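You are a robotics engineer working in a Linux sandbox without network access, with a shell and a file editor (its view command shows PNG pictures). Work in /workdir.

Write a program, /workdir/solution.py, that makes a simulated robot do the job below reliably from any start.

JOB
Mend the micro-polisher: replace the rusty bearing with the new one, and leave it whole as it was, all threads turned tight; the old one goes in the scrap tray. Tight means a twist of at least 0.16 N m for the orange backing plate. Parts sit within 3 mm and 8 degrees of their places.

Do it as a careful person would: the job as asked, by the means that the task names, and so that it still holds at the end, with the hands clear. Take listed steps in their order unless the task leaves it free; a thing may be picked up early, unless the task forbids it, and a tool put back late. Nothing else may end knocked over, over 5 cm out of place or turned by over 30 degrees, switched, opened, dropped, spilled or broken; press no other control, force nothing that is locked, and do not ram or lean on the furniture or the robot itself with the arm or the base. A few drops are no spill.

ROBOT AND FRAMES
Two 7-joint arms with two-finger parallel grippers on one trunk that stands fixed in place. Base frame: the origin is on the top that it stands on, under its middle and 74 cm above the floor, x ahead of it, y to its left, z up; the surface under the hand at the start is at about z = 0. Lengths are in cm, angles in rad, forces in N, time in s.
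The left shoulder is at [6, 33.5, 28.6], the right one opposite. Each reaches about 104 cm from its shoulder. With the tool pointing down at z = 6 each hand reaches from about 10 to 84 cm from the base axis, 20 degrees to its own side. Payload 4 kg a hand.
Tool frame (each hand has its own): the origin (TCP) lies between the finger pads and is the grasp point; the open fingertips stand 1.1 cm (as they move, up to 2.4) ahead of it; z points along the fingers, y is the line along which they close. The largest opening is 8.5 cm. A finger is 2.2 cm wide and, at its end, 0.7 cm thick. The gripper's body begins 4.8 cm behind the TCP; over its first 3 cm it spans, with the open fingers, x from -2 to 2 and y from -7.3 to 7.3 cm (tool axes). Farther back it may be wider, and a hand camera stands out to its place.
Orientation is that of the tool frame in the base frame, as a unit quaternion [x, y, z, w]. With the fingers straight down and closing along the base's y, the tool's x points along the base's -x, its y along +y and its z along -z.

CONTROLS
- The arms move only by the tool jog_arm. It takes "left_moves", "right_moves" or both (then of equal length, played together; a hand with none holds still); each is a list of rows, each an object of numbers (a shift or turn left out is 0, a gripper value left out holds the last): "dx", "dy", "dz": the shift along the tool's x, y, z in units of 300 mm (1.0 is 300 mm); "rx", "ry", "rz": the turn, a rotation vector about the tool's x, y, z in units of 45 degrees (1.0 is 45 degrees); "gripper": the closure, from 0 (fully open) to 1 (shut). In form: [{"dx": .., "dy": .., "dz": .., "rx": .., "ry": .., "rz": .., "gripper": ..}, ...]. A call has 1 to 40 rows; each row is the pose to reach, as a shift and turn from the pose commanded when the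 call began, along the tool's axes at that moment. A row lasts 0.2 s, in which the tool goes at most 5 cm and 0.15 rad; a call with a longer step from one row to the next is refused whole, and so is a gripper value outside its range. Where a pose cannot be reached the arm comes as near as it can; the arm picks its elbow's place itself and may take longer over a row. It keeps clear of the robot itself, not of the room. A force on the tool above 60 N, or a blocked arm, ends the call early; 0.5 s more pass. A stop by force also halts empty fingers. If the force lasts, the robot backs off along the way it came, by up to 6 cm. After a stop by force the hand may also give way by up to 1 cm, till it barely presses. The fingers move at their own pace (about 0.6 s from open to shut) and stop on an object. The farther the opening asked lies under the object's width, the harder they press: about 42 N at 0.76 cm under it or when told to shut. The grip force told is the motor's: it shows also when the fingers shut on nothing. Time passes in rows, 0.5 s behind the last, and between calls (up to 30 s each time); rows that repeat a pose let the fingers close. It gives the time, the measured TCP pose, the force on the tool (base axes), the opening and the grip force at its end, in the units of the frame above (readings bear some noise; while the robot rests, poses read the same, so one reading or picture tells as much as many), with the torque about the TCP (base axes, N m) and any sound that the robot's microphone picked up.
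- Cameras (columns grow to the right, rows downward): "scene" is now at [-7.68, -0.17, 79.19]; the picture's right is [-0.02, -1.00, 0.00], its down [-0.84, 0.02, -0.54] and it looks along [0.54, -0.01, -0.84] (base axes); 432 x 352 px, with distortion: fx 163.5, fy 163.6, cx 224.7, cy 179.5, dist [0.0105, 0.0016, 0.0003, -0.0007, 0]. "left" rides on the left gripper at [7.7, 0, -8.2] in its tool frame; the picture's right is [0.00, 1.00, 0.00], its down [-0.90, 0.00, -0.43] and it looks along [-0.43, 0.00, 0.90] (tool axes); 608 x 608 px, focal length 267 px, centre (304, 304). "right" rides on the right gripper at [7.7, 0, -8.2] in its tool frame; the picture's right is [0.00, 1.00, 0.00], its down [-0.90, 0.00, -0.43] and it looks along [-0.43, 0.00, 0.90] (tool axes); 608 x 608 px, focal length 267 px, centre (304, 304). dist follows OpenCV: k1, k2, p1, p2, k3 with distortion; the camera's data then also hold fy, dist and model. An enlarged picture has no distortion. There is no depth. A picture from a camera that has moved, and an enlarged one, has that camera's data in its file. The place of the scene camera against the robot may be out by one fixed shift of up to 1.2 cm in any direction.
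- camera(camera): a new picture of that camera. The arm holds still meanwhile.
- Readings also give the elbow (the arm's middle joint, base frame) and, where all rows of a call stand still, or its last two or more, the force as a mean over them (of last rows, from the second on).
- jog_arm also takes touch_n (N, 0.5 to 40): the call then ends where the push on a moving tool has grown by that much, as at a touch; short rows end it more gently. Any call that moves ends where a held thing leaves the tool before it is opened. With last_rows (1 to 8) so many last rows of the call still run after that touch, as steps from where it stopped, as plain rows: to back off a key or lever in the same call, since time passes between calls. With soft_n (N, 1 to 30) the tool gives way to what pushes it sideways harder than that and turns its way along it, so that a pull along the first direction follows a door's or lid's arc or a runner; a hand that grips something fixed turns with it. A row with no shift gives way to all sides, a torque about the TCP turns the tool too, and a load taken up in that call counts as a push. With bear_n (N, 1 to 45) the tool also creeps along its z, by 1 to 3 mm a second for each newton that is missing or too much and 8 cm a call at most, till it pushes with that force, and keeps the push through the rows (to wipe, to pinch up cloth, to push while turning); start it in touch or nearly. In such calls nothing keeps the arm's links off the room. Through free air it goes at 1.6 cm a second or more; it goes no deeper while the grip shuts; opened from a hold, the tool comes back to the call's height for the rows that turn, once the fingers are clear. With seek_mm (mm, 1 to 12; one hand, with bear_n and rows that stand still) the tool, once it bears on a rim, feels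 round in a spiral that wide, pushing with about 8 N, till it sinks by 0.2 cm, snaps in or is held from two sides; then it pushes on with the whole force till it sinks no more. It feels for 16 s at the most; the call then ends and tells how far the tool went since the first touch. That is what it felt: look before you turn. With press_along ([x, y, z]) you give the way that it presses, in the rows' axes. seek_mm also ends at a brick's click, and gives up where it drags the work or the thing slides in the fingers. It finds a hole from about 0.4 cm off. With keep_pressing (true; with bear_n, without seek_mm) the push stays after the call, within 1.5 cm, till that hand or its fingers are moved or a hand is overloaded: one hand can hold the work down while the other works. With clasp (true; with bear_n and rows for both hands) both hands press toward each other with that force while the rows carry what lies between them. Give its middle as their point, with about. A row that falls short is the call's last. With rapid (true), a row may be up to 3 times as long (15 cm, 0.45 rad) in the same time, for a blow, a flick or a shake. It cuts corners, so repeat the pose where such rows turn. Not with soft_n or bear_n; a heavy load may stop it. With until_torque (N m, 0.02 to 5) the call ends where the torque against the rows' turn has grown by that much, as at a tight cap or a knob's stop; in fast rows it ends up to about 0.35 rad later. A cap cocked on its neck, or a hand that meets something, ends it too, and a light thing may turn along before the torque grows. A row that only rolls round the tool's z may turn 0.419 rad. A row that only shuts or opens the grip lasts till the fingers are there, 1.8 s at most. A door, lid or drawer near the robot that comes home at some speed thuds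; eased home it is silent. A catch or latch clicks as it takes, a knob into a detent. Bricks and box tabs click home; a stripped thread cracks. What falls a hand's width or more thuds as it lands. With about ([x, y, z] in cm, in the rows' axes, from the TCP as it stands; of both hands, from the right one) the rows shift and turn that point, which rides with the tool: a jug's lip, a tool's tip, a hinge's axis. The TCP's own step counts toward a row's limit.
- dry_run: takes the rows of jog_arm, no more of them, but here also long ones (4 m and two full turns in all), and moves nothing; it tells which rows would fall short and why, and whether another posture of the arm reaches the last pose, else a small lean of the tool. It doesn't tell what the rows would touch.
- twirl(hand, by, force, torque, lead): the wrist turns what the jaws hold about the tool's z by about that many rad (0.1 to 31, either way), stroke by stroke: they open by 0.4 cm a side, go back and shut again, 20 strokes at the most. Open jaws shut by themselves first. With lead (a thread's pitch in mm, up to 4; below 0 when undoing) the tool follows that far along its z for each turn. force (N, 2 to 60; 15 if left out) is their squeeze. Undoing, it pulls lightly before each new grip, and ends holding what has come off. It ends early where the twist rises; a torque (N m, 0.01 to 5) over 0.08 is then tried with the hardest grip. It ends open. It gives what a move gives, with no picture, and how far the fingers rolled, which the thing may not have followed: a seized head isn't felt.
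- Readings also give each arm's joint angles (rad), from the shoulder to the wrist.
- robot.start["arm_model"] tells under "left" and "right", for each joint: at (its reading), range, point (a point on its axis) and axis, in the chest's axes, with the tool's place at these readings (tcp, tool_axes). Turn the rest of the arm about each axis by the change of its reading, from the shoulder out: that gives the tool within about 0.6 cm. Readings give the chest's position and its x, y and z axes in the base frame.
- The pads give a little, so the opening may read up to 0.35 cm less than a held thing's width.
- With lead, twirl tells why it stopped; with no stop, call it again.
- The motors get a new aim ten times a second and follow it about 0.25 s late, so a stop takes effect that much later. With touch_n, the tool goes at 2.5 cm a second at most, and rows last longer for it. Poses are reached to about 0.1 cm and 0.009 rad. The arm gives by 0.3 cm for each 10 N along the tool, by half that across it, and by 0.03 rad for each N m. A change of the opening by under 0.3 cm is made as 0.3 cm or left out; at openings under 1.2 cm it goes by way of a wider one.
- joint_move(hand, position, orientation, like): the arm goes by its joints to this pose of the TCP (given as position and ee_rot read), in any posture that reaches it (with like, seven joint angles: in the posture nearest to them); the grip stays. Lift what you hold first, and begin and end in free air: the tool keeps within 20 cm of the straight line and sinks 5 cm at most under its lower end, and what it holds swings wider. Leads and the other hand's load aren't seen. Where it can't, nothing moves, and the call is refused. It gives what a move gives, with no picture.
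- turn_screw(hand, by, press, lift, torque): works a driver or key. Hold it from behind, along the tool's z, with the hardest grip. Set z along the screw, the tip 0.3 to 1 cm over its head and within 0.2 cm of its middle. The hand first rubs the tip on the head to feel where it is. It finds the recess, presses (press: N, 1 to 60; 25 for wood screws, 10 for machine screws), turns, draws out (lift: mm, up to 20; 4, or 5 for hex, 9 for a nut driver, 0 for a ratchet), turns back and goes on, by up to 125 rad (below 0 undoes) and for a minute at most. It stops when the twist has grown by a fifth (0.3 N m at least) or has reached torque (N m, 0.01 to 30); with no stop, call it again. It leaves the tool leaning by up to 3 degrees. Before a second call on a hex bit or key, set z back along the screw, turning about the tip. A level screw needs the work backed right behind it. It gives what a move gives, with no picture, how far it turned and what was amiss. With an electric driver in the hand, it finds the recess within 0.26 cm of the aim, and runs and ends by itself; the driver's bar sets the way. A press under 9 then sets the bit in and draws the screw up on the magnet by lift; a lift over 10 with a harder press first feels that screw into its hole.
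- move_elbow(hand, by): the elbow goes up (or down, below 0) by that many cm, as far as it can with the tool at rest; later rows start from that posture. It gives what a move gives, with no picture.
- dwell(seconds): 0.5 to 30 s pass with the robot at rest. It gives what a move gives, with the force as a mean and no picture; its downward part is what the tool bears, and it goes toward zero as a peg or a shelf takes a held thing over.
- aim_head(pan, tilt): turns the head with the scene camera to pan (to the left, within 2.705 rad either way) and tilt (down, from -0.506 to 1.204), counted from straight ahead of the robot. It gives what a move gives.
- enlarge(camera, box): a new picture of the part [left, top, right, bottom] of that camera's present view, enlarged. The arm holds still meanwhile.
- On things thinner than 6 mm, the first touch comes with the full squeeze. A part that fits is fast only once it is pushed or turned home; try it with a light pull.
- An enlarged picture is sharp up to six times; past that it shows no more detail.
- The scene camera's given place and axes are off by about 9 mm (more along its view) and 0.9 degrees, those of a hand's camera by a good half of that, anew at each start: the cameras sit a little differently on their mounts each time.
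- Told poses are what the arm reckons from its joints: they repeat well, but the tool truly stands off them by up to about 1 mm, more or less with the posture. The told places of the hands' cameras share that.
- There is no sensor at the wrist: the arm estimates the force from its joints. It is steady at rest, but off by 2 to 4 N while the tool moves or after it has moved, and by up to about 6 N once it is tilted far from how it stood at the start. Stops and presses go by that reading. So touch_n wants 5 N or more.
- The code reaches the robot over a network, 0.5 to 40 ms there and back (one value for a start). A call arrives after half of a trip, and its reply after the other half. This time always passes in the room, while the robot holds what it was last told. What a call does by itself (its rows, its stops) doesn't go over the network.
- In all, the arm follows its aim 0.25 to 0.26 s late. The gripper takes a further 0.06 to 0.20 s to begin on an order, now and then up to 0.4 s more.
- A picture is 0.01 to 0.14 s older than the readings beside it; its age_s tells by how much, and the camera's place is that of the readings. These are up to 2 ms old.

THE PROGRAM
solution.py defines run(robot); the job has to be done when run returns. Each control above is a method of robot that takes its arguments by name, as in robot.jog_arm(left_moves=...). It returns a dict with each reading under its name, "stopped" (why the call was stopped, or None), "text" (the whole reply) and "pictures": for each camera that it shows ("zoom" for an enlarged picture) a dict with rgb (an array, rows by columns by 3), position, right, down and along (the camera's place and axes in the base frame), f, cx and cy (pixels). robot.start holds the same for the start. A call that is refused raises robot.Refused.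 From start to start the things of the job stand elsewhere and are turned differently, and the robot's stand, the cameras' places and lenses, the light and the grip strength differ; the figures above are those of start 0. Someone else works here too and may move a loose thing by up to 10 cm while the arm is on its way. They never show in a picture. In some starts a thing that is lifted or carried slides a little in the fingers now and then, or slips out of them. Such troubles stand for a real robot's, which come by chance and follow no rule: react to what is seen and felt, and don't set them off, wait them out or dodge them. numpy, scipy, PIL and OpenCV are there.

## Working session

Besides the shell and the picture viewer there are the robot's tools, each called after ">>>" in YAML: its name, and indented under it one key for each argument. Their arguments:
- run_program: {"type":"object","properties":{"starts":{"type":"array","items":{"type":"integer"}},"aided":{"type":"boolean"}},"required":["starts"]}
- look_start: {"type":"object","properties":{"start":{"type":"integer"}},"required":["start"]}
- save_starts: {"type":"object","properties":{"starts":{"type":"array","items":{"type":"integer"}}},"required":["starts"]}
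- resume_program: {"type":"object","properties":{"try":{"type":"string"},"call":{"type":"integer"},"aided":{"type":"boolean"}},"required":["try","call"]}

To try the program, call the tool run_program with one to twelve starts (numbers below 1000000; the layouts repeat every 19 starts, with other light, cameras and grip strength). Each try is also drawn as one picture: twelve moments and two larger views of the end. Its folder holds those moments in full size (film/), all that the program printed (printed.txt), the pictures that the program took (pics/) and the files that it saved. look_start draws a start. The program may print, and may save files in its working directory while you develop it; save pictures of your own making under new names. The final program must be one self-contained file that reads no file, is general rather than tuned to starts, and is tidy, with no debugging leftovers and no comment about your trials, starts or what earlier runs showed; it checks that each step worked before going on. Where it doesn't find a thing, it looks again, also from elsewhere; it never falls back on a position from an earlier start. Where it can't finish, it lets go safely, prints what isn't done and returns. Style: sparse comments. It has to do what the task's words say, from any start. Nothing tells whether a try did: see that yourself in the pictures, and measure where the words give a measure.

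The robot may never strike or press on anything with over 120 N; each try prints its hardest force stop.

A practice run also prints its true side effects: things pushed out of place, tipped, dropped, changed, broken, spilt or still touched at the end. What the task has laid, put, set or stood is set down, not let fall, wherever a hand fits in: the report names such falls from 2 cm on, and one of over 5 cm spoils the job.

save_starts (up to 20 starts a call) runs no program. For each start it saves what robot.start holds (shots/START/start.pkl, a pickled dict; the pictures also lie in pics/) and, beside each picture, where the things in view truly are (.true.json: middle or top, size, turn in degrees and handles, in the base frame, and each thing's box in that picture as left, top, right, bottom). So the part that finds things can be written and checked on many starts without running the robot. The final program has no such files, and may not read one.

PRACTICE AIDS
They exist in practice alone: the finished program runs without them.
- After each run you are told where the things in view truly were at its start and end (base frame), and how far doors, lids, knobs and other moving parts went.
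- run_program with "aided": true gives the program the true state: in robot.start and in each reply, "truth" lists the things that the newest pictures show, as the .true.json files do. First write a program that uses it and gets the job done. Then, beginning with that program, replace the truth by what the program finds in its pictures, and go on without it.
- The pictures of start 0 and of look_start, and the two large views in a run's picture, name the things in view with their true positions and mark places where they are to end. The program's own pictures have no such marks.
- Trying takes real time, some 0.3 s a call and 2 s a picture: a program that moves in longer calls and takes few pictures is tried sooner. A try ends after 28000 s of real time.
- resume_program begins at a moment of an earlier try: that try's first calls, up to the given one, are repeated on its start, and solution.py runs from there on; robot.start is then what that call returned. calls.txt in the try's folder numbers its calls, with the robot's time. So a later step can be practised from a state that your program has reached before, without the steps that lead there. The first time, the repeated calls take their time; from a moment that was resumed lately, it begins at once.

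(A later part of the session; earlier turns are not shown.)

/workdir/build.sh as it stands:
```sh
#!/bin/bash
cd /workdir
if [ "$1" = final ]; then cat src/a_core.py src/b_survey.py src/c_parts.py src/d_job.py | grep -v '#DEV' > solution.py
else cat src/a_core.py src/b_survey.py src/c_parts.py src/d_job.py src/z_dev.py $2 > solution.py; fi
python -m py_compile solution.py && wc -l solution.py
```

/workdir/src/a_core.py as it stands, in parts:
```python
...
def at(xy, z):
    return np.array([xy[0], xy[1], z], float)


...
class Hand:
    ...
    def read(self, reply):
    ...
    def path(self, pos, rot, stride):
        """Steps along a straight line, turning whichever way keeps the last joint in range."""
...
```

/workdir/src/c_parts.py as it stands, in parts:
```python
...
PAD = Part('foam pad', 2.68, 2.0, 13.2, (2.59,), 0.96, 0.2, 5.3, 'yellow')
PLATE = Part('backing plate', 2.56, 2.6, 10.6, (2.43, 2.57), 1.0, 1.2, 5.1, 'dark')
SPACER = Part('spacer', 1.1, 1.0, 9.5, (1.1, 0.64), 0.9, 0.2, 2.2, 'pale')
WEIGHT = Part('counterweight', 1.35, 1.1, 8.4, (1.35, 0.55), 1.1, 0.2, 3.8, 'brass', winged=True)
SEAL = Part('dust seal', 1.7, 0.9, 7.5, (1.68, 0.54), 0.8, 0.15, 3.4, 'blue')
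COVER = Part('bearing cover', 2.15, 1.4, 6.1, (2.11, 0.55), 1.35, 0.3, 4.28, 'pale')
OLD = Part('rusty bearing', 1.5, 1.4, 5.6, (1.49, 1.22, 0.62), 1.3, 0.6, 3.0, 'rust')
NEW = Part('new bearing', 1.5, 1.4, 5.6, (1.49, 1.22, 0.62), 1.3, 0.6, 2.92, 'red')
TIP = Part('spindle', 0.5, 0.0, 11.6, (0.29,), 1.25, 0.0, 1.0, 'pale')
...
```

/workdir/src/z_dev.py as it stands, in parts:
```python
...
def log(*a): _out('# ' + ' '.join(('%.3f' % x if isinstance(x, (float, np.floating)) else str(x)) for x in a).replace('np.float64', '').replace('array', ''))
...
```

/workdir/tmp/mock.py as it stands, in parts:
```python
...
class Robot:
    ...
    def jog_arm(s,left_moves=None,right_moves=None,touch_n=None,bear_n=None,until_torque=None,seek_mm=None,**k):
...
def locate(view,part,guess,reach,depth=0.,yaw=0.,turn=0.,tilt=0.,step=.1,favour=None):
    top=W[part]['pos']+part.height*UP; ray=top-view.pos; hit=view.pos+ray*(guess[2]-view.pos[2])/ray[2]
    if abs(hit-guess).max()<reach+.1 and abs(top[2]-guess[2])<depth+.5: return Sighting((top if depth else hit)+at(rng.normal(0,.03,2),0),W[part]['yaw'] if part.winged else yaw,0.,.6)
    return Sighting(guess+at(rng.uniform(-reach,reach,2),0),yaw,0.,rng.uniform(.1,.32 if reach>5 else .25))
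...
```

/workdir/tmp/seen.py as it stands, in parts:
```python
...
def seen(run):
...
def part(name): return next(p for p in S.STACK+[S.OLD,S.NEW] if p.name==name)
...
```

```bash
cd /workdir; awk '/=== fit the foam/,0' runs/020_start11/log.txt | cut -c1-170 | sed 's/el \[[^]]*\] //; s/ j7 [-0-9.]*//' | cut -c1-150 | head -40; awk '/=== take off the rusty/,/=== fit the new/' runs/020_start11/log.txt | sed 's/el \[[^]]*\] //; s/ j7 [-0-9.]*//' | cut -c1-130 | tail -22; ls tmp/*.py; ls runs
```

```text
# === fit the foam pad
 479 l 849 grip 7.3 -> [28.95 12.14 16.64] h-1.45 F[-1.1 -1.7  0.8] T0.02 op 7.37/0  | z7.29 F37
 480 l 849 n1 -> [28.98 12.15 20.03] h-1.45 F[-1.1 -1.5  1.5] T-0.08 op 7.37/0  | z7.29 F38
 481 l 852 n5 -> [37.03 25.95 20.02] h-1.83 F[-0.7 -2.3  1.7] T0.01 op 7.37/0  | z7.29 F37
 482 l 854 n4 -> [37.04 26.08  8.01] h-1.83 F[-1.  -1.5  1.3] T-0.01 op 7.37/0  | z7.29 F37
# sight 483 foam pad [37.09 26.    2.  ] yaw 0.0 tilt 0.0 sc 0.66 err [0.09 0.   0.  ] true yaw 158.0 tilt 0
 484 l 857 n12 touch=7 -> [37.09 26.01  2.38] h-1.83 F[-0.9 -1.5  3. ] T-0.01 op 7.37/0  | z7.29 F37
 485 l 858 n1 -> [37.08 26.02  2.27] h-1.83 F[-0.5 -1.4  3.1] T0.04 op 7.37/0  | z7.29 F37
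 486 l 859 grip 4.0 -> [37.08 26.03  2.45] h-1.83 F[-1.  -1.5  6.1] T0.05 op 4.22/3  | z7.29 F37
 487 l 861 n5 -> [37.09 26.01  5.27] h-1.83 F[-1.  -2.3  2. ] T-0.16 op 4.14/2  | z7.29 F37
 488 l 862 n4 -> [37.08 25.93 20.05] h-1.83 F[-1.4 -1.5  0.9] T-0.11 op 4.14/2  | z7.29 F37
 489 l 864 n5 -> [28.89 12.16 19.93] h-1.96 F[0.8 0.2 1.4] T0.05 op 4.14/3  | z7.29 F37
# held 490 foam pad [29.11 12.58 19.08] yaw 158.8 tilt 10.4 sc 0.27 err [ 0.21  0.48 -0.42] true yaw 151.0 tilt 0
# offset [-0.22 -0.42  0.6 ] true [-0.01  0.06  0.19]
 491 l 865 n1 -> [28.94 12.22 16.63] h-1.96 F[-1.3 -1.8  3. ] T0.14 op 4.14/3  | z7.29 F37
 492 l 867 n8 touch=5 -> [29.   12.19 15.75] h-1.96 F[ 0.  -1.2  2.5] T0.05 op 4.14/2 row 7 (left hand): TOUCH by as much as was as | z7.51 F7
# rests at 13.507
 493 l 870 n15 bear_=30 -> [29.08 12.11 15.38] h-1.95 F[-2.9  1.3 30.7] T0.17 op 4.14/18  | z7.51 F7
# pressed to 13.137
 494 l 873 grip 6.9 -> [29.06 12.1  15.46] h-1.95 F[-1.1 -1.9  2.6] T-0.09 op 6.88/0  | z7.51 F7
 495 l 873 n1 -> [28.81 12.21 17.61] h-1.95 F[ 0.3 -1.2  0.7] T-0.13 op 6.88/0  | z7.51 F7
 496 l 874 n1 -> [29.01 12.19 18.79] h-1.95 F[ 0.7 -1.   2.1] T-0.07 op 6.88/0  | z7.51 F7
# inspect 497 foam pad [29.15 12.09 15.31] yaw 158.8 tilt 0.0 sc 0.47 err [ 0.05 -0.01  0.01] true yaw 149.0 tilt 0
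 498 l 876 grip 2.2 -> [28.89 12.21 18.74] h-1.95 F[ 1.3 -1.3  2.7] T-0.09 op 2.17/0  | z7.51 F7
 499 l 878 n7 touch=5 -> [28.97 12.17 17.74] h-1.95 F[ 0.2 -0.9  4.1] T0.14 op 2.17/0 row 7 (left hand): TOUCH by as much as was as | z7.52 F2
# touches 15.306
 500 l 880 n12 bear_=30 -> [29.05 12.1  17.55] h-1.95 F[-2.1  1.3 28.2] T0.12 op 2.24/2  | z7.52 F1
# pressed 15.116
 501 l 882 n5 -> [28.93 12.24 17.96] h-1.95 F[-0.5 -1.   1.4] T-0.06 op 2.17/0  | z7.52 F1
 502 l 883 grip 6.9 -> [28.93 12.24 17.95] h-1.95 F[-0.5 -0.9  1.3] T-0.08 op 6.92/0  | z7.52 F1
 503 l 884 n1 -> [28.93 12.07 18.72] h-1.95 F[ 0.1 -0.8  1.5] T-0.09 op 6.92/0  | z7.52 F1
# inspect 504 foam pad [29.22 12.06 15.16] yaw 158.8 tilt 0.0 sc 0.48 err [ 0.12  0.06 -0.04] true yaw 149.0 tilt 0
# === leave the rusty bearing in the scrap tray, hands clear
 505 l 886 n5 -> [29.02 12.13 38.05] h-1.95 F[-0.6 -3.   0.7] T0.00 op 6.92/0  | z7.52 F1
 506 l 887 grip 8.5 -> [29.01 12.12 38.04] h-1.95 F[-0.7 -3.1  0.7] T0.01 op 8.51/0  | z7.52 F1
 507 l 891 swing -> [47.99 35.04 58.01] h-0.00 F[-2.1 -1.8  1.2] T0.09 op 8.51/0  | z7.52 F1
 508 r 894 n10 -> [37.47  9.1  11.53] h-0.37 F[ 1.4 -0.4  0.9] T-0.31 op 2.28/0 
 509 r 896 n7 -> [37.46  9.14 37.96] h-0.37 F[1.4 0.5 1.8] T-0.03 op 2.28/0 
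 510 r 898 grip 8.5 -> [37.48  9.17 38.05] h-0.37 F[1.1 0.3 1.5] T-0.10 op 8.51/0 
 511 r 903 swing -> [ 47.94 -35.02  58.04] h-0.00 F[ 0.7 -1.6 -3.3] T0.14 op 8.51/0 
 260 l 460 grip 4.6 -> [29.23 11.94 15.09] h-1.95 F[ 0.6 -0.3  2.9] T0.04 op 4.64/0  | z7.50 F41
 261 l 460 n1 -> [29.23 11.96 16.14] h-1.95 F[ 1.4 -1.1  0. ] T-0.09 op 4.64/0  | z7.50 F41
 262 l 464 n15 touch=7 -> [29.29 11.96  8.64] h-1.95 F[ 0.  -0.9  2.1] T0.14 op 4.64/0  | z7.47 F41
 263 l 464 n1 -> [29.29 11.97  8.56] h-1.95 F[ 0.3 -1.   1.6] T0.21 op 4.64/0  | z7.47 F41
 264 l 466 grip 0.0 -> [29.23 12.02  8.58] h-1.95 F[-0.1 -0.4  1.8] T0.08 op 3.00/41  | z7.47 F41
 265 l 467 n6 -> [29.22 12.03  9.38] h-1.95 F[ -2.2   0.8 -10.3] T-0.01 op 3.00/41  | z7.46 F41
 266 l 469 n6 -> [29.24 12.05 10.94] h-1.95 F[-2.5 -0.5 -9.9] T0.03 op 3.00/41  | z7.46 F41
 267 l 471 n6 -> [29.23 12.06 12.13] h-1.95 F[  0.2  -0.9 -11. ] T-0.09 op 3.00/41  | z7.52 F42
 268 l 473 n6 -> [29.31 11.95 13.69] h-1.95 F[-0.5 -0.3 -0.6] T-0.05 op 3.00/41  | z7.52 F42
 269 l 475 n6 -> [29.27 11.97 14.58] h-1.95 F[-0.5 -0.9 -0.7] T-0.07 op 3.00/41  | z7.52 F42
 270 l 476 n6 -> [29.27 12.   15.76] h-1.95 F[-1.  -0.6 -0.2] T-0.19 op 3.00/41  | z7.52 F42
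 271 l 478 n6 -> [29.23 12.02 16.9 ] h-1.95 F[-0.3 -0.7  0.1] T-0.14 op 3.00/41  | z7.52 F42
 272 l 479 n1 -> [29.24 11.99 20.  ] h-1.95 F[-0.1 -0.6  0. ] T-0.10 op 3.00/41  | z7.52 F42
 273 l 481 n8 -> [ 11.54 -10.5   19.9 ] h-1.83 F[ 0.3 -0.2  1.4] T-0.03 op 3.00/41  | z7.52 F42
# scrap [ 12.5 -10.1] 0.945 (([ 12.3, -10.4,   1.2]), -162.0, 0)
 275 l 483 n4 -> [ 12.53 -10.07   7.3 ] h-1.83 F[-1.4 -1.4  2.2] T0.05 op 3.00/41  | z7.52 F42
 276 l 484 n6 touch=7 -> [ 12.45 -10.03   4.36] h-1.83 F[-1.3 -1.   2. ] T0.00 op 3.00/41  | z7.52 F42
 277 l 487 n10 touch=5 -> [ 12.5  -10.05   3.36] h-1.83 F[ 0.8 -1.   4.3] T0.18 op 3.00/40 row 10 (left hand): TOUCH by as much as
 278 l 488 grip 4.6 -> [ 12.5  -10.05   3.36] h-1.83 F[ 0.7 -1.1  4.3] T0.18 op 4.56/0  | z7.51 F1
 279 l 489 n2 -> [ 12.5  -10.05   7.43] h-1.83 F[ 0.4 -1.2  0.3] T-0.23 op 4.56/0  | z7.52 F1
# sight 280 rusty bearing [ 12.57 -10.07   1.8 ] yaw 0.0 tilt 0.0 sc 0.53 err [ 0.07  0.03 -0.  ] true yaw 165.0 tilt 0
# === fit the new bearing
tmp/col.py
tmp/e1.py
tmp/e10.py
tmp/e11.py
tmp/e2.py
tmp/e3.py
tmp/e4.py
tmp/e5.py
tmp/e6.py
tmp/e7.py
tmp/e8.py
tmp/e9.py
tmp/mock.py
tmp/mont.py
tmp/ov.py
tmp/reach.py
tmp/s1.py
tmp/s1sol.py
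tmp/seen.py
tmp/t_plan.py
tmp/t_ring.py
tmp/t_survey.py
tmp/truth.py
tmp/v.py
tmp/x_reach.py
002_start16
003_start1
004_start1
005_start1
006_start1
007_start1
008_start1
009_start1
010_start1
011_start1
012_start1
013_start1
014_start1
015_start0
015_start1
015_start10
015_start11
015_start13
015_start14
015_start15
015_start2
015_start3
015_start4
015_start7
015_start8
016_start12
016_start16
016_start17
016_start18
017_start1
018_start0
018_start1
018_start3
019_start11
020_start0
020_start1
020_start11
020_start3
```

```bash
cd /workdir; cat > tmp/sec.sh <<'E'
#!/bin/bash
# sec.sh RUN from to [width]
awk "/=== $2/,/=== $3/" /workdir/runs/$1/log.txt | sed 's/el \[[^]]*\] //; s/ j7 [-0-9.]*//; s/ yaw 0.0 tilt 0.0//; s/ ((left|right) hand)//; s/by as much as was.*|/|/' | cut -c1-${4:-130}
E
chmod +x tmp/sec.sh; for s in 0 1 3 11; do tmp/sec.sh 020_start$s "take off the foam" "take off the back" | grep -A4 'grip 2.5'; done; for s in 0 1; do tmp/sec.sh 020_start$s "fit the foam" "leave" | grep -A14 '^# offset'; done
```

```text
  53 l 95 grip 2.5 -> [45.21  7.8  15.77] h-0.58 F[-1.5  2.6  5.4] T-0.27 op 2.97/14  | z7.44 F40
  54 l 98 n12 -> [45.17  7.77 18.42] h-0.58 F[ 1.  -0.3 -0.3] T-0.20 op 2.97/15  | z7.44 F40
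  55 l 99 n1 -> [45.16  7.76 19.93] h-0.58 F[-1.   1.5 -0.2] T-0.25 op 2.97/15  | z7.44 F40
  56 l 100 n4 -> [47.97 -3.97 20.03] h-0.58 F[0.3 0.6 2.8] T0.00 op 2.97/15  | z7.44 F40
  57 l 102 n4 -> [48.05 -3.99  6.24] h-0.58 F[-0.4  0.6  0.1] T-0.16 op 2.97/15  | z7.44 F40
  53 r 94 grip 2.5 -> [49.8  -7.25 15.75] h0.74 F[-1.1  0.   4.6] T-0.11 op 3.05/15  | z7.31 F40
  54 r 97 n12 -> [49.86 -7.26 18.45] h0.74 F[-0.4 -1.  -0.4] T-0.08 op 2.97/16  | z7.31 F40
  55 r 97 n1 -> [49.83 -7.28 20.04] h0.74 F[ 0.5 -1.2 -2.4] T-0.03 op 2.97/17  | z7.31 F40
  56 r 98 n3 -> [51.05  4.03 19.93] h0.74 F[ 1.6 -1.1 -1.1] T-0.15 op 2.97/16  | z7.32 F40
  57 r 100 n4 -> [50.96  3.95  6.21] h0.74 F[ 0.8 -0.6 -1. ] T-0.20 op 2.97/16  | z7.32 F40
  86 r 152 grip 2.5 -> [38.15  9.2  15.85] h0.42 F[-4.  -0.7  8. ] T0.11 op 3.08/14  | z7.39 F40
  87 r 155 n12 -> [38.13  9.23 18.46] h0.42 F[-3.   4.7  0.4] T0.10 op 3.08/13  | z7.39 F40
  88 r 155 n1 -> [38.11  9.18 20.09] h0.42 F[-1.4  2.2  2.1] T0.08 op 3.08/14  | z7.39 F40
  89 r 157 n4 -> [27.   -1.99 19.95] h0.42 F[-1.3  2.8  0.2] T0.18 op 3.08/14  | z7.39 F41
  90 r 158 n4 -> [27.02 -2.01  6.13] h0.42 F[0.5 3.1 3.3] T0.19 op 3.08/13  | z7.39 F40
  52 l 94 grip 2.5 -> [28.91 11.66 15.83] h-1.95 F[-3.3  1.7 10.1] T-0.02 op 3.04/15  | z7.47 F38
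  53 l 97 n12 -> [29.04 11.69 18.52] h-1.95 F[ 0.   0.5 -1.2] T-0.12 op 3.00/14  | z7.47 F38
  54 l 98 n1 -> [28.96 11.72 20.11] h-1.95 F[-0.2  0.8 -0.6] T-0.04 op 3.00/14  | z7.47 F38
  55 l 99 n5 -> [37.   26.03 19.98] h-1.95 F[-0.1 -0.9  1.1] T0.06 op 3.00/14  | z7.47 F38
  56 l 100 n4 -> [37.03 25.96  6.2 ] h-1.95 F[-0.7  0.   2.9] T0.06 op 3.00/14  | z7.47 F37
# offset [ 0.31 -0.08  1.38] true [0.01 0.06 0.07]
 504 l 870 n1 -> [45.03  8.01 16.68] h-0.58 F[-1.   0.9  1.8] T0.10 op 4.17/3  | z7.39 F38
 505 l 872 n8 touch=5 -> [45.16  8.05 15.58] h-0.58 F[-0.2  2.1  0.3] T0.11 op 4.17/4 row 8 (left hand): TOUCH | z7.47 F4
# rests at 13.337
 506 l 876 n15 bear_=30 -> [45.24  7.94 15.29] h-0.58 F[-5.2  5.8 32. ] T-0.02 op 4.55/12  | z7.47 F3
# pressed to 13.047
 507 l 878 grip 6.9 -> [45.26  7.97 15.47] h-0.58 F[ 0.8  2.  -0.6] T-0.16 op 6.89/0  | z7.47 F3
 508 l 880 n1 -> [44.96  8.09 17.04] h-0.58 F[ 1.1 -0.6  0.5] T-0.14 op 6.89/0  | z7.47 F3
 509 l 881 n1 -> [45.04  8.   18.74] h-0.58 F[-0.3  2.6  0.7] T-0.14 op 6.89/0  | z7.47 F3
# inspect 510 foam pad [45.12  8.05 15.07] yaw 41.8 tilt 0.0 sc 0.60 err [ 0.02  0.05 -0.13] true yaw 38.0 tilt 0
 511 l 882 grip 2.2 -> [45.04  8.01 18.74] h-0.58 F[-0.3  2.6  0.8] T-0.14 op 2.17/0  | z7.47 F3
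 512 l 884 n7 touch=5 -> [45.07  8.   17.58] h-0.58 F[-0.9  1.2  3.9] T-0.10 op 2.20/0  | z7.47 F3
# touches 15.146
 513 l 887 n12 bear_=30 -> [45.08  7.97 17.56] h-0.58 F[-7.   4.1 30.5] T-0.08 op 2.24/2  | z7.47 F3
# pressed 15.126
# offset [ 0.3  -0.38  0.82] true [-0.1  -0.02  0.3 ]
 525 r 905 n1 -> [50.17 -8.35 16.65] h0.74 F[ 1.3 -2.  -0.8] T-0.18 op 4.00/4  | z7.35 F39
 526 r 907 n8 touch=5 -> [50.16 -8.37 15.81] h0.74 F[ 0.6 -2.5  0.7] T-0.10 op 4.00/5 row 7 (right hand): TOUCH | z7.60 F6
# rests at 13.567
 527 r 910 n15 bear_=30 -> [50.29 -8.27 15.38] h0.74 F[-3.5 -4.6 28.8] T-0.10 op 4.03/9  | z7.59 F6
# pressed to 13.137
 528 r 912 grip 6.9 -> [50.3  -8.28 15.33] h0.74 F[ 1.1 -0.1 -0.8] T-0.17 op 6.97/0  | z7.59 F6
 529 r 913 n1 -> [49.96 -8.31 17.  ] h0.74 F[ 0.1 -1.5 -2.2] T-0.26 op 6.97/0  | z7.59 F6
 530 r 914 n1 -> [50.11 -8.33 18.71] h0.74 F[-0.2 -1.3 -2.4] T-0.21 op 6.97/0  | z7.59 F6
# inspect 531 foam pad [50.2  -8.43 15.19] yaw -17.1 tilt 0.0 sc 0.54 err [ 0.   -0.03 -0.01] true yaw -16.0 tilt 0
 532 r 915 grip 2.2 -> [50.1  -8.34 18.68] h0.74 F[-0.1 -1.2 -2.4] T-0.19 op 2.24/0  | z7.59 F6
 533 r 917 n7 touch=5 -> [50.11 -8.35 17.6 ] h0.74 F[ 0.2 -2.8 -1.1] T-0.15 op 2.24/0 row 7 (right hand): TOUCH | z7.60 F0
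# touches 15.166
 534 r 921 n12 bear_=30 -> [50.13 -8.25 17.51] h0.74 F[-6.6 -5.2 31.1] T-0.31 op 2.35/4  | z7.63 F-0
# pressed 15.076
```

```bash
cd /workdir; cat > tmp/x_base.py <<'E'
import numpy as np
np.set_printoptions(precision=2, suppress=True)
class X:
    def __init__(s, robot, n): s.robot, s.n = robot, n
    def out(s, t):
        with open('log.txt','a') as f: f.write(t+'\n')
    def rep(s, tag, r):
        n=s.n; s.r=r
        s.out('%s t%.1f %s F%s T%.2f op %.2f/%.0f %s'%(tag,r['time'],np.array(r[n+'_position']),np.array(r[n+'_contact_force']),r[n+'_ft_torque'][2],r[n+'_opening'],r[n+'_grip_force'],(r['stopped'] or '')[:50]))
        return r
    def rows(s, tag, rows, **o):
        "rows: (up cm, turn rad anticlockwise)"
        return s.rep(tag, s.robot.jog_arm(**{s.n+'_moves':[dict(dz=-u/30, rz=-a/(np.pi/4)) for u,a in rows]}, **o))
    def ramp(s, tag, up, turn, n, hold=0, **o):
        return s.rows(tag, [(up*min(k/n,1), turn*min(k/n,1)) for k in range(1,n+1+hold)], **o)
    def grip(s, op):
        row={'gripper':1-op/8.5}
        return s.rep('grip %.1f'%op, s.robot.jog_arm(**{s.n+'_moves':[row,row]}))
    def truth(s, *names):
        r=s.robot.camera(camera=s.n)
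        for t in r['truth']:
            if any(k in t['name'] for k in names) and 'goal' not in t['name']: s.out('   %s %s yaw %s tilt %s | tcp %s'%(t['name'], t.get('centre') or t.get('top'), t.get('yaw'), t.get('tilt'), r[s.n+'_position']))
E
cat tmp/x_base.py > solution.py; cat >> solution.py <<'E'
def run(robot):
    x=X(robot,'right')
    x.truth('rusty','polisher')
    x.ramp('up',0.5,0,2,2); x.truth('rusty')
    for k in range(2):
        x.ramp('tw+',0,0.45,3,1); x.truth('rusty')
        x.ramp('tw-',0,-0.45,3,1); x.truth('rusty')
    for k in range(3):
        x.ramp('helix+',0.3,0.45,3,1); x.truth('rusty')
        x.ramp('helix-',0.3,-0.45,3,1); x.truth('rusty','polisher')
E
```

```text
(no output)
```

>>> resume_program:
  try: "020_start1"
  call: 236
  aided: true

```text
start 1: the program crashed; ended at 420 s after 1 calls; force stops 0; side effects: spot polisher is still touched; spot bearing old is still touched; picture: runs/021_start1/film.png
truly, at the start (base frame, cm): micro-polisher middle [40.4, -4.5, 5.8], turned -16.0 degrees; new bearing middle [65.5, -6.2, 1.1], turned 0.0 degrees; bearing cover middle [49.8, -7.2, 6.8], turned -16.0 degrees; blue dust seal middle [49.8, -7.2, 8.0], turned -16.0 degrees; brass counterweight middle [50.3, -7.3, 9.0], turned -16.0 degrees; white spacer middle [49.8, -7.2, 10.0], turned -16.0 degrees; orange backing plate middle [49.8, -7.2, 11.9], turned -16.0 degrees; yellow foam pad middle [49.8, -7.2, 14.2], turned -16.0 degrees; scrap tray top [66.9, 7.6, 0.4], turned 3.0 degrees; polisher leaflet middle [48.3, 28.1, 13.3], turned 0.0 degrees; teal parts tray middle [65.5, -6.2, 0.6], turned 0.0 degrees
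truly, at the end (base frame, cm): micro-polisher middle [40.6, -4.7, 5.8], turned -17.0 degrees; new bearing middle [65.5, -6.2, 1.1], turned 0.0 degrees; bearing cover middle [57.1, -27.9, 0.7], turned -16.0 degrees; blue dust seal middle [48.1, -27.9, 0.5], turned -16.0 degrees; brass counterweight middle [41.2, -20.7, 0.6], turned -16.0 degrees; white spacer middle [59.9, -20.0, 0.5], turned -16.0 degrees; orange backing plate middle [51.2, -19.0, 1.3], turned 8.0 degrees; yellow foam pad middle [51.1, 4.1, 1.0], turned -16.0 degrees; rusty bearing middle [50.0, -7.5, 6.3], turned -17.0 degrees; scrap tray top [66.9, 7.6, 0.4], turned 3.0 degrees; teal parts tray middle [65.5, -6.2, 0.6], turned 0.0 degrees; scrap tray middle [66.9, 7.6, 1.2], turned 3.0 degrees; polisher leaflet middle [48.3, 28.1, 13.3], turned 0.0 degrees
truly, parts that move: garage door section turns from 0 (shut) to 95 (open) degrees: -0 at the start, -0 to -0 on the way, -0 at the end
Traceback (most recent call last):
  File "solution.py", line 25, in run
    x.truth('rusty','polisher')
    ~~~~~~~^^^^^^^^^^^^^^^^^^^^
  File "solution.py", line 22, in truth
    if any(k in t['name'] for k in names) and 'goal' not in t['name']: s.out('   %s %s yaw %s tilt %s | tcp %s'%(t['name'], t.get('centre') or t.get('top'), t.get('yaw'), t.get('tilt'), r[s.n+'_position']))
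                                                                                                                                                                                          ~^^^^^^^^^^^^^^^^^
KeyError: 'right_position'
```

```bash
cd /workdir; cat runs/021_start1/log.txt
```

```text
cat: runs/021_start1/log.txt: No such file or directory
```

```bash
cd /workdir; sed -i "s/ | tcp %s'%(t\['name'\], t.get('centre') or t.get('top'), t.get('yaw'), t.get('tilt'), r\[s.n+'_position'\]))/'%(t['name'], t.get('centre') or t.get('top'), t.get('yaw'), t.get('tilt')))/" tmp/x_base.py solution.py; grep -n "t\['name'\], t" solution.py
```

```text
22:            if any(k in t['name'] for k in names) and 'goal' not in t['name']: s.out('   %s %s yaw %s tilt %s'%(t['name'], t.get('centre') or t.get('top'), t.get('yaw'), t.get('tilt')))
```

>>> resume_program:
  try: "020_start1"
  call: 236
  aided: true

```text
start 1: the program ran to its end; ended at 435 s after 23 calls; force stops 0; side effects: spot polisher is still touched; spot bearing old is still touched; picture: runs/022_start1/film.png
truly, at the start (base frame, cm): micro-polisher middle [40.4, -4.5, 5.8], turned -16.0 degrees; new bearing middle [65.5, -6.2, 1.1], turned 0.0 degrees; bearing cover middle [49.8, -7.2, 6.8], turned -16.0 degrees; blue dust seal middle [49.8, -7.2, 8.0], turned -16.0 degrees; brass counterweight middle [50.3, -7.3, 9.0], turned -16.0 degrees; white spacer middle [49.8, -7.2, 10.0], turned -16.0 degrees; orange backing plate middle [49.8, -7.2, 11.9], turned -16.0 degrees; yellow foam pad middle [49.8, -7.2, 14.2], turned -16.0 degrees; scrap tray top [66.9, 7.6, 0.4], turned 3.0 degrees; polisher leaflet middle [48.3, 28.1, 13.3], turned 0.0 degrees; teal parts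 tray middle [65.5, -6.2, 0.6], turned 0.0 degrees
truly, at the end (base frame, cm): micro-polisher middle [40.6, -4.7, 5.8], turned -17.0 degrees; new bearing middle [65.5, -6.2, 1.1], turned 0.0 degrees; bearing cover middle [57.1, -27.9, 0.7], turned -16.0 degrees; blue dust seal middle [48.1, -27.9, 0.5], turned -16.0 degrees; brass counterweight middle [41.2, -20.7, 0.6], turned -16.0 degrees; white spacer middle [59.9, -20.0, 0.5], turned -16.0 degrees; orange backing plate middle [51.2, -19.0, 1.3], turned 8.0 degrees; yellow foam pad middle [51.1, 4.1, 1.0], turned -16.0 degrees; rusty bearing middle [50.0, -7.6, 8.0], turned -17.0 degrees; teal parts tray middle [65.5, -6.2, 0.6], turned 0.0 degrees; scrap tray middle [66.9, 7.6, 1.2], turned 3.0 degrees; polisher leaflet middle [48.3, 28.1, 13.3], turned 0.0 degrees
```

```bash
cd /workdir; cat runs/022_start1/log.txt
```

```text
   micro-polisher [40.6, -4.7, 5.8] yaw -17.0 tilt 0
   rusty bearing [50.0, -7.5, 6.3] yaw -17.0 tilt 0
   polisher leaflet [48.3, 28.1, 13.3] yaw 0.0 tilt 0
up t421.8 [49.97 -7.57  8.57] F[ 0.3  2.5 -8. ] T0.03 op 3.00/34 
   rusty bearing [50.0, -7.5, 6.3] yaw -17.0 tilt 0
tw+ t423.2 [50.02 -7.59  8.74] F[ 1.7 -0.6 -9.2] T-0.37 op 3.00/34 
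   rusty bearing [50.0, -7.6, 6.5] yaw 9.0 tilt 0
tw- t424.5 [50.01 -7.59  8.87] F[ 0.4 -0.7 -8.3] T0.04 op 3.00/33 
   rusty bearing [50.1, -7.6, 6.6] yaw -17.0 tilt 0
tw+ t425.8 [50.05 -7.58  8.92] F[ 0.2 -1.3 -5.1] T-0.18 op 3.00/34 
   rusty bearing [50.1, -7.5, 6.7] yaw 9.0 tilt 0
tw- t427.2 [50.03 -7.59  8.96] F[ 0.3 -0.1 -4.4] T-0.24 op 3.00/34 
   rusty bearing [50.1, -7.5, 6.7] yaw -17.0 tilt 0
helix+ t428.5 [50.01 -7.62  9.05] F[ -0.9  -0.4 -10.5] T-0.11 op 3.00/34 
   rusty bearing [50.0, -7.6, 6.8] yaw 9.0 tilt 0
helix- t429.8 [50.01 -7.6   9.19] F[ -0.9  -0.6 -15.3] T-0.21 op 3.00/34 
   micro-polisher [40.6, -4.7, 5.8] yaw -17.0 tilt 0
   rusty bearing [50.0, -7.6, 6.9] yaw -17.0 tilt 0
   polisher leaflet [48.3, 28.1, 13.3] yaw 0.0 tilt 0
helix+ t431.2 [50.03 -7.59  9.44] F[  1.9  -0.1 -16.5] T-0.27 op 3.00/34 
   rusty bearing [50.1, -7.5, 7.2] yaw 9.0 tilt 0
helix- t432.5 [49.98 -7.59  9.67] F[ -1.   -0.9 -15.9] T-0.01 op 3.00/34 
   micro-polisher [40.6, -4.7, 5.8] yaw -17.0 tilt 0
   rusty bearing [50.0, -7.6, 7.4] yaw -16.0 tilt 0
   polisher leaflet [48.3, 28.1, 13.3] yaw 0.0 tilt 0
helix+ t433.8 [50.01 -7.63  9.99] F[  1.9   0.  -17.4] T-0.19 op 3.00/34 
   rusty bearing [50.0, -7.6, 7.7] yaw 9.0 tilt 0
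helix- t435.1 [49.98 -7.61 10.26] F[  0.1   0.4 -18. ] T-0.09 op 3.00/34 
   micro-polisher [40.6, -4.7, 5.8] yaw -17.0 tilt 0
   rusty bearing [50.0, -7.6, 8.0] yaw -17.0 tilt 0
   polisher leaflet [48.3, 28.1, 13.3] yaw 0.0 tilt 0
```

```bash
cd /workdir
cat tmp/x_base.py > solution.py; cat >> solution.py <<'E'
def run(robot):
    x=X(robot,'left')
    x.rows('still',[(0,0)])
    x.truth('rusty')
    robot.enlarge(camera='left',box=[204,250,404,450])
    from scipy.spatial.transform import Rotation as Rot
    rot=Rot.from_quat(x.r['left_ee_rot'])
    for k,d in enumerate([[17.8,1.9,0],[-8,0,0],[8,0,0],[-8,0,0]]):
        s=rot.inv().apply(d)/30
        r=x.rep('go',robot.jog_arm(left_moves=[dict(dx=s[0]*j/5,dy=s[1]*j/5,dz=s[2]*j/5) for j in range(1,6)]))
        x.out(r['text'][:300].replace('\n',' / ') if r['stopped'] else '')
        x.truth('rusty')
        if r['stopped']: break
E
```

```text
(no output)
```

>>> resume_program:
  try: "020_start0"
  call: 243
  aided: true

```text
start 0: the program ran to its end; ended at 441 s after 7 calls; force stops 0; side effects: spot polisher is still touched; spot bearing old was dropped, not set down; picture: runs/023_start0/film.png
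truly, at the start (base frame, cm): micro-polisher middle [37.7, 1.3, 5.8], turned 41.0 degrees; new bearing middle [63.1, -4.7, 1.1], turned -14.0 degrees; bearing cover middle [45.1, 7.8, 6.8], turned 41.0 degrees; blue dust seal middle [45.1, 7.8, 8.0], turned 41.0 degrees; brass counterweight middle [45.5, 8.1, 9.0], turned 41.0 degrees; orange backing plate middle [45.1, 7.8, 11.9], turned 41.0 degrees; yellow foam pad middle [45.1, 7.8, 14.2], turned 41.0 degrees; scrap tray top [63.2, 10.1, 0.4], turned -1.0 degrees; polisher leaflet middle [40.5, 29.1, 13.3], turned -6.0 degrees; garage door section middle [51.1, 57.6, 42.7], turned to -0.0 degrees (shut 0.0, open 95.0); teal parts tray middle [63.1, -4.7, 0.6], turned -14.0 degrees
truly, at the end (base frame, cm): micro-polisher middle [37.9, 1.6, 5.8], turned 41.0 degrees; new bearing middle [63.1, -4.7, 1.1], turned -14.0 degrees; bearing cover middle [15.0, 7.9, 0.7], turned 41.0 degrees; blue dust seal middle [52.9, 3.0, 0.5], turned 42.0 degrees; brass counterweight middle [44.0, -13.1, 0.6], turned 41.0 degrees; orange backing plate middle [31.9, 12.0, 1.3], turned 55.0 degrees; yellow foam pad middle [48.0, -4.0, 1.0], turned 41.0 degrees; rusty bearing middle [62.7, 7.4, 1.1], turned 35.0 degrees; scrap tray top [63.3, 10.1, 0.4], turned -1.0 degrees; scrap tray middle [63.3, 10.1, 1.2], turned -1.0 degrees; teal parts tray middle [63.1, -4.7, 0.6], turned -14.0 degrees; polisher leaflet middle [40.5, 29.1, 13.3], turned -6.0 degrees; teal towel middle [94.5, 25.4, 2.0], its own corners [[94.1, 27.3, 0.1], [100.4, 32.4, 0.1], [98.4, 26.7, 5.1], [85.0, 18.7, 0.1]], 29% lying open
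truly, parts that move: garage door section turns from 0 (shut) to 95 (open) degrees: -0 at the start, -0 to -0 on the way, -0 at the end; garage door section turns from 0 (shut) to 95 (open) degrees: -0 at the start, -0 to -0 on the way, -0 at the end; garage door section turns from 0 (shut) to 95 (open) degrees: 0 at the start, 0 to 0 on the way, 0 at the end
```

```bash
cd /workdir; cat runs/023_start0/log.txt; ls runs/023_start0/pics
```

```text
still t437.6 [45.31  7.94 19.99] F[ 0.9 -0.3  0.5] T-0.22 op 2.87/42 
   rusty bearing [45.2, 8.0, 17.7] yaw 41.0 tilt 0
go t439.5 [63.14  9.8  19.95] F[-2.3  1.3 -1.1] T-0.12 op 2.87/0 

   rusty bearing [63.1, 9.8, 9.7] yaw 38.0 tilt 7
go t440.6 [62.73  9.82 19.92] F[-0.3  3.3 -1. ] T-0.05 op 0.00/30 stopped in row 1 (left hand): the held thing left 
time: 440.6 / left_position: [62.73, 9.82, 19.92] / left_ee_rot: [0.958, -0.286, 0.0, -0.001] / left_contact_force: [-0.3, 3.3, -1.0] / left_ft_torque: [-0.38, -0.24, -0.05] / left_opening: 0.0 / left_grip_force: 30.1 / left_joint angles: [0.38, 0.815, -0.016, 0.969, 0.014, 1.36, 0.187] / left_elbow: [34.6, 22.11, 
   rusty bearing [62.7, 7.4, 1.1] yaw 35.0 tilt 0
286_left.json
286_left.png
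287_zoom.json
287_zoom.png
289_left.json
289_left.png
291_left.json
291_left.png
```

```bash
cd /workdir
cat tmp/x_base.py > solution.py; cat >> solution.py <<'E'
from scipy.spatial.transform import Rotation as Rot
def go(x,p,stride=4.0,**o):
    rot=Rot.from_quat(x.r['left_ee_rot']); d=np.array(p)-x.r['left_position']
    s=rot.inv().apply(d)/30; n=int(np.ceil(np.linalg.norm(d)/stride))
    return x.rep('go',x.robot.jog_arm(left_moves=[dict(dx=s[0]*j/n,dy=s[1]*j/n,dz=s[2]*j/n) for j in range(1,n+1)],**o))
def where(x):
    for t in x.robot.camera(camera='left')['truth']:
        if t['name']=='rusty bearing':
            x.out(str((t.get('centre'),t.get('tilt')))); return np.array(t['centre'])
def run(robot):
    x=X(robot,'left')
    x.rows('still',[(0,0)])
    go(x,[57,-10,20]); x.rows('still',[(0,0)]*3)
    if x.r['left_opening']<2:
        x.grip(5); x.rows('still',[(0,0)]*3); c=where(x)
        go(x,[c[0],c[1],8]); c=where(x); go(x,[c[0],c[1],8]); go(x,[c[0],c[1],3.0],1); x.grip(0); go(x,[c[0],c[1],7],1)
    go(x,[55,2,7]); go(x,[63,10,7],2); go(x,[63,10,3.4],.5); x.grip(4.6); go(x,[63,10,12]); where(x)
E
```

```text
(no output)
```

>>> resume_program:
  try: "020_start0"
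  call: 243
  aided: true

```text
start 0: the program ran to its end; ended at 458 s after 18 calls; force stops 0; side effects: spot polisher is still touched; picture: runs/024_start0/film.png
truly, at the start (base frame, cm): micro-polisher middle [37.7, 1.3, 5.8], turned 41.0 degrees; new bearing middle [63.1, -4.7, 1.1], turned -14.0 degrees; bearing cover middle [45.1, 7.8, 6.8], turned 41.0 degrees; blue dust seal middle [45.1, 7.8, 8.0], turned 41.0 degrees; brass counterweight middle [45.5, 8.1, 9.0], turned 41.0 degrees; orange backing plate middle [45.1, 7.8, 11.9], turned 41.0 degrees; yellow foam pad middle [45.1, 7.8, 14.2], turned 41.0 degrees; scrap tray top [63.2, 10.1, 0.4], turned -1.0 degrees; polisher leaflet middle [40.5, 29.1, 13.3], turned -6.0 degrees; garage door section middle [51.1, 57.6, 42.7], turned to -0.0 degrees (shut 0.0, open 95.0); teal parts tray middle [63.1, -4.7, 0.6], turned -14.0 degrees
truly, at the end (base frame, cm): micro-polisher middle [37.9, 1.6, 5.8], turned 41.0 degrees; new bearing middle [63.3, -5.1, 1.1], turned -20.0 degrees; bearing cover middle [15.0, 7.9, 0.7], turned 41.0 degrees; blue dust seal middle [52.9, 3.0, 0.5], turned 42.0 degrees; orange backing plate middle [31.9, 12.0, 1.3], turned 55.0 degrees; yellow foam pad middle [48.0, -4.0, 1.0], turned 41.0 degrees; rusty bearing middle [63.0, 10.0, 1.1], turned 59.0 degrees; scrap tray top [63.2, 10.1, 0.4], turned -1.0 degrees; scrap tray middle [63.2, 10.1, 1.2], turned -1.0 degrees; teal parts tray middle [63.4, -5.0, 0.6], turned -21.0 degrees; polisher leaflet middle [40.5, 29.1, 13.3], turned -6.0 degrees; teal towel middle [94.5, 25.4, 2.0], its own corners [[94.1, 27.3, 0.1], [100.4, 32.4, 0.1], [98.4, 26.7, 5.1], [85.0, 18.7, 0.1]], 29% lying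 open
truly, parts that move: garage door section turns from 0 (shut) to 95 (open) degrees: -0 at the start, -0 to -0 on the way, -0 at the end; garage door section turns from 0 (shut) to 95 (open) degrees: -0 at the start, -0 to -0 on the way, -0 at the end; garage door section turns from 0 (shut) to 95 (open) degrees: 0 at the start, 0 to 0 on the way, 0 at the end
```

```bash
cd /workdir; cat runs/024_start0/log.txt
```

```text
still t437.6 [45.31  7.94 19.99] F[ 0.9 -0.3  0.5] T-0.22 op 2.87/42 
go t440.1 [ 56.99 -10.03  20.  ] F[-0.8  0.6 -0.2] T-0.11 op 0.00/30 stopped in row 6 (left hand): the held thing left 
still t441.2 [ 57.   -10.03  20.  ] F[-0.8  0.5 -0.3] T-0.11 op 0.00/29 
grip 5.0 t442.5 [ 56.99 -10.03  20.  ] F[-0.9  0.5 -0.4] T-0.11 op 5.04/0 
still t443.6 [ 57.   -10.03  20.  ] F[-0.9  0.5 -0.3] T-0.11 op 5.04/0 
([57.9, -10.1, 0.7], 0)
go t445.1 [ 57.88 -10.03   7.93] F[0.  1.2 0.1] T-0.17 op 5.04/0 
([57.9, -10.1, 0.7], 0)
go t445.9 [ 57.89 -10.16   8.06] F[-1.2  0.1  0.2] T-0.14 op 5.04/0 
go t447.6 [ 57.91 -10.06   2.99] F[-0.3  1.3  0.8] T0.09 op 5.04/0 
grip 0.0 t448.9 [ 58.   -10.11   3.29] F[0.7 1.4 3.8] T-0.10 op 3.01/41 
go t450.2 [ 57.86 -10.06   6.7 ] F[-0.2  0.6 -0.1] T-0.33 op 3.01/42 
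go t451.6 [54.87  2.    7.08] F[ 0.5  1.  -0.2] T-0.18 op 3.01/42 
go t453.4 [63.08 10.02  6.88] F[ 0.   0.9 -1.6] T-0.04 op 3.01/42 
go t455.4 [63.06  9.99  3.67] F[-0.3  1.8  2.2] T-0.04 op 3.01/42 
grip 4.6 t456.7 [63.05  9.98  3.46] F[1.2 1.2 0.7] T-0.04 op 4.55/0 
go t457.8 [62.94 10.02 11.95] F[-0.6 -0.2 -0.2] T-0.08 op 4.55/0 
([63.0, 10.0, 1.1], 0)
```

```bash
cd /workdir
cat tmp/seen.py; ./build.sh dev; cat > tmp/t_fp.py <<'E'
import sys; sys.path.insert(0,'tmp')
exec(open('tmp/seen.py').read())
ORDER=[PAD,PLATE,SPACER,WEIGHT,SEAL,COVER,OLD]
for run in sys.argv[1:]:
    for s in seen(run):
        if s['tag']!='inspect': continue
        p=part(s); view=s['view']; sp=s['seen'][0][:2]; yaw=s['seen'][1]
        q=COVER if p in(OLD,NEW) else ORDER[ORDER.index(p)-1] if p is not PAD else None
        if q is None: continue
        tops=np.arange(q.top,max(q.seat,TIP.top)+q.height+.4,.8)
        z=max((locate(view,q,at(sp,t),.5,yaw=yaw,turn=.3) for t in tops),key=lambda a:a.score)
        ray=z.pos-view.pos; z.pos=view.pos+ray*((sp-view.pos[:2])@ray[:2])/(ray[:2]@ray[:2])
        print(run,'%-14s %.2f | absent %-14s %.2f dz %.2f off %.2f'%(p.name,s['seen'][3],q.name,z.score,z.pos[2]-q.top,np.linalg.norm(z.pos[:2]-sp)))
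E
timeout 500 python tmp/t_fp.py 020_start0 020_start11 2>&1 | tail -40
```

```text
import sys,pickle,glob,cv2,numpy as np
sys.path.insert(0,'/workdir')
import importlib, solution as S
def seen(run):
    out=[]
    for d in sorted(glob.glob(f'/workdir/runs/{run}*')):
        try: f=open(d+'/seen.pkl','rb')
        except FileNotFoundError: continue
        import json
        metas=[(p,json.load(open(p))) for p in sorted(glob.glob(d+'/pics/*zoom.json'))]
        while True:
            try: r=pickle.load(f)
            except EOFError: break
            pic=r['picture']
            best=min(metas,key=lambda m:np.abs(np.array(m[1]['position'])-pic['position']).sum()+abs(m[1].get('f',0)-pic['f'])/100+abs(m[1].get('cx',0)-pic['cx'])/100+abs(m[1].get('time_s',0)-r.get('t',m[1].get('time_s',0))))
            r['file']=best[0][:-5]+'.png'; r['run']=d.split('/')[-1]
            pic['rgb']=cv2.imread(r['file'])[...,::-1].copy()
            v=S.View(pic,np.zeros(6)); v.pos,v.axes=r['pos'],r['axes']; r['view']=v
            out.append(r)
    return out
def part(name): return next(p for p in S.STACK+[S.OLD,S.NEW] if p.name==name)
def draw(img,view,pts,col=(0,255,0)):
    for u,v in view.project(pts): cv2.circle(img,(int(round(u*8)),int(round(v*8))),8,col,-1,cv2.LINE_AA,3)
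1281 solution.py
Traceback (most recent call last):
  File "/workdir/tmp/t_fp.py", line 3, in <module>
    ORDER=[PAD,PLATE,SPACER,WEIGHT,SEAL,COVER,OLD]
           ^^^
NameError: name 'PAD' is not defined
```

```bash
cd /workdir; sed -i "s/^ORDER=/from solution import *\nORDER=/; s/p=part(s)/p=part(s['part'])/" tmp/t_fp.py; timeout 550 python tmp/t_fp.py 020_start0 020_start11 020_start1/ 2>&1 | tail -60
```

```text
020_start0 backing plate  0.58 | absent foam pad       0.14 dz -0.28 off 0.14
020_start0 spacer         0.70 | absent backing plate  0.08 dz -0.49 off 0.74
020_start0 counterweight  0.55 | absent spacer         0.18 dz -0.64 off 0.04
020_start0 dust seal      0.48 | absent counterweight  0.14 dz 0.90 off 0.00
020_start0 bearing cover  0.48 | absent dust seal      0.10 dz -0.77 off 0.36
020_start0 rusty bearing  0.51 | absent bearing cover  0.16 dz -1.04 off 0.15
020_start0 new bearing    0.54 | absent bearing cover  0.22 dz -0.15 off 0.07
020_start0 new bearing    0.56 | absent bearing cover  0.23 dz -1.08 off 0.18
020_start0 bearing cover  0.47 | absent dust seal      0.20 dz -1.05 off 0.01
020_start0 dust seal      0.50 | absent counterweight  0.14 dz -0.61 off 0.00
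020_start0 dust seal      0.49 | absent counterweight  0.16 dz -0.94 off 0.24
020_start0 counterweight  0.58 | absent spacer         0.19 dz -1.17 off 0.21
020_start0 spacer         0.70 | absent backing plate  0.06 dz 0.63 off 0.36
020_start0 backing plate  0.71 | absent foam pad       0.16 dz -0.43 off 0.25
020_start11 backing plate  0.70 | absent foam pad       0.10 dz -0.27 off 0.00
020_start11 spacer         0.68 | absent backing plate  0.09 dz -0.69 off 0.56
020_start11 counterweight  0.47 | absent spacer         0.16 dz -0.70 off 0.12
020_start11 dust seal      0.51 | absent counterweight  0.13 dz 0.93 off 0.05
020_start11 bearing cover  0.47 | absent dust seal      0.17 dz -0.84 off 0.03
020_start11 bearing cover  0.47 | absent dust seal      0.18 dz -0.99 off 0.03
020_start11 bearing cover  0.44 | absent dust seal      0.15 dz -0.56 off 0.18
020_start11 rusty bearing  0.54 | absent bearing cover  0.16 dz 1.04 off 0.00
020_start11 new bearing    0.58 | absent bearing cover  0.17 dz -0.71 off 0.08
020_start11 new bearing    0.59 | absent bearing cover  0.18 dz -1.02 off 0.08
020_start11 bearing cover  0.47 | absent dust seal      0.21 dz -1.05 off 0.03
020_start11 dust seal      0.42 | absent counterweight  0.15 dz 0.97 off 0.03
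020_start11 dust seal      0.51 | absent counterweight  0.15 dz -0.94 off 0.23
020_start11 counterweight  0.45 | absent spacer         0.16 dz -0.60 off 0.07
020_start11 spacer         0.65 | absent backing plate  0.08 dz 0.08 off 0.14
020_start11 backing plate  0.70 | absent foam pad       0.16 dz -0.84 off 0.27
Traceback (most recent call last):
  File "/workdir/tmp/t_fp.py", line 6, in <module>
    for s in seen(run):
             ~~~~^^^^^
  File "<string>", line 7, in seen
NotADirectoryError: [Errno 20] Not a directory: '/workdir/runs/020_start1/calls.txt/seen.pkl'
```

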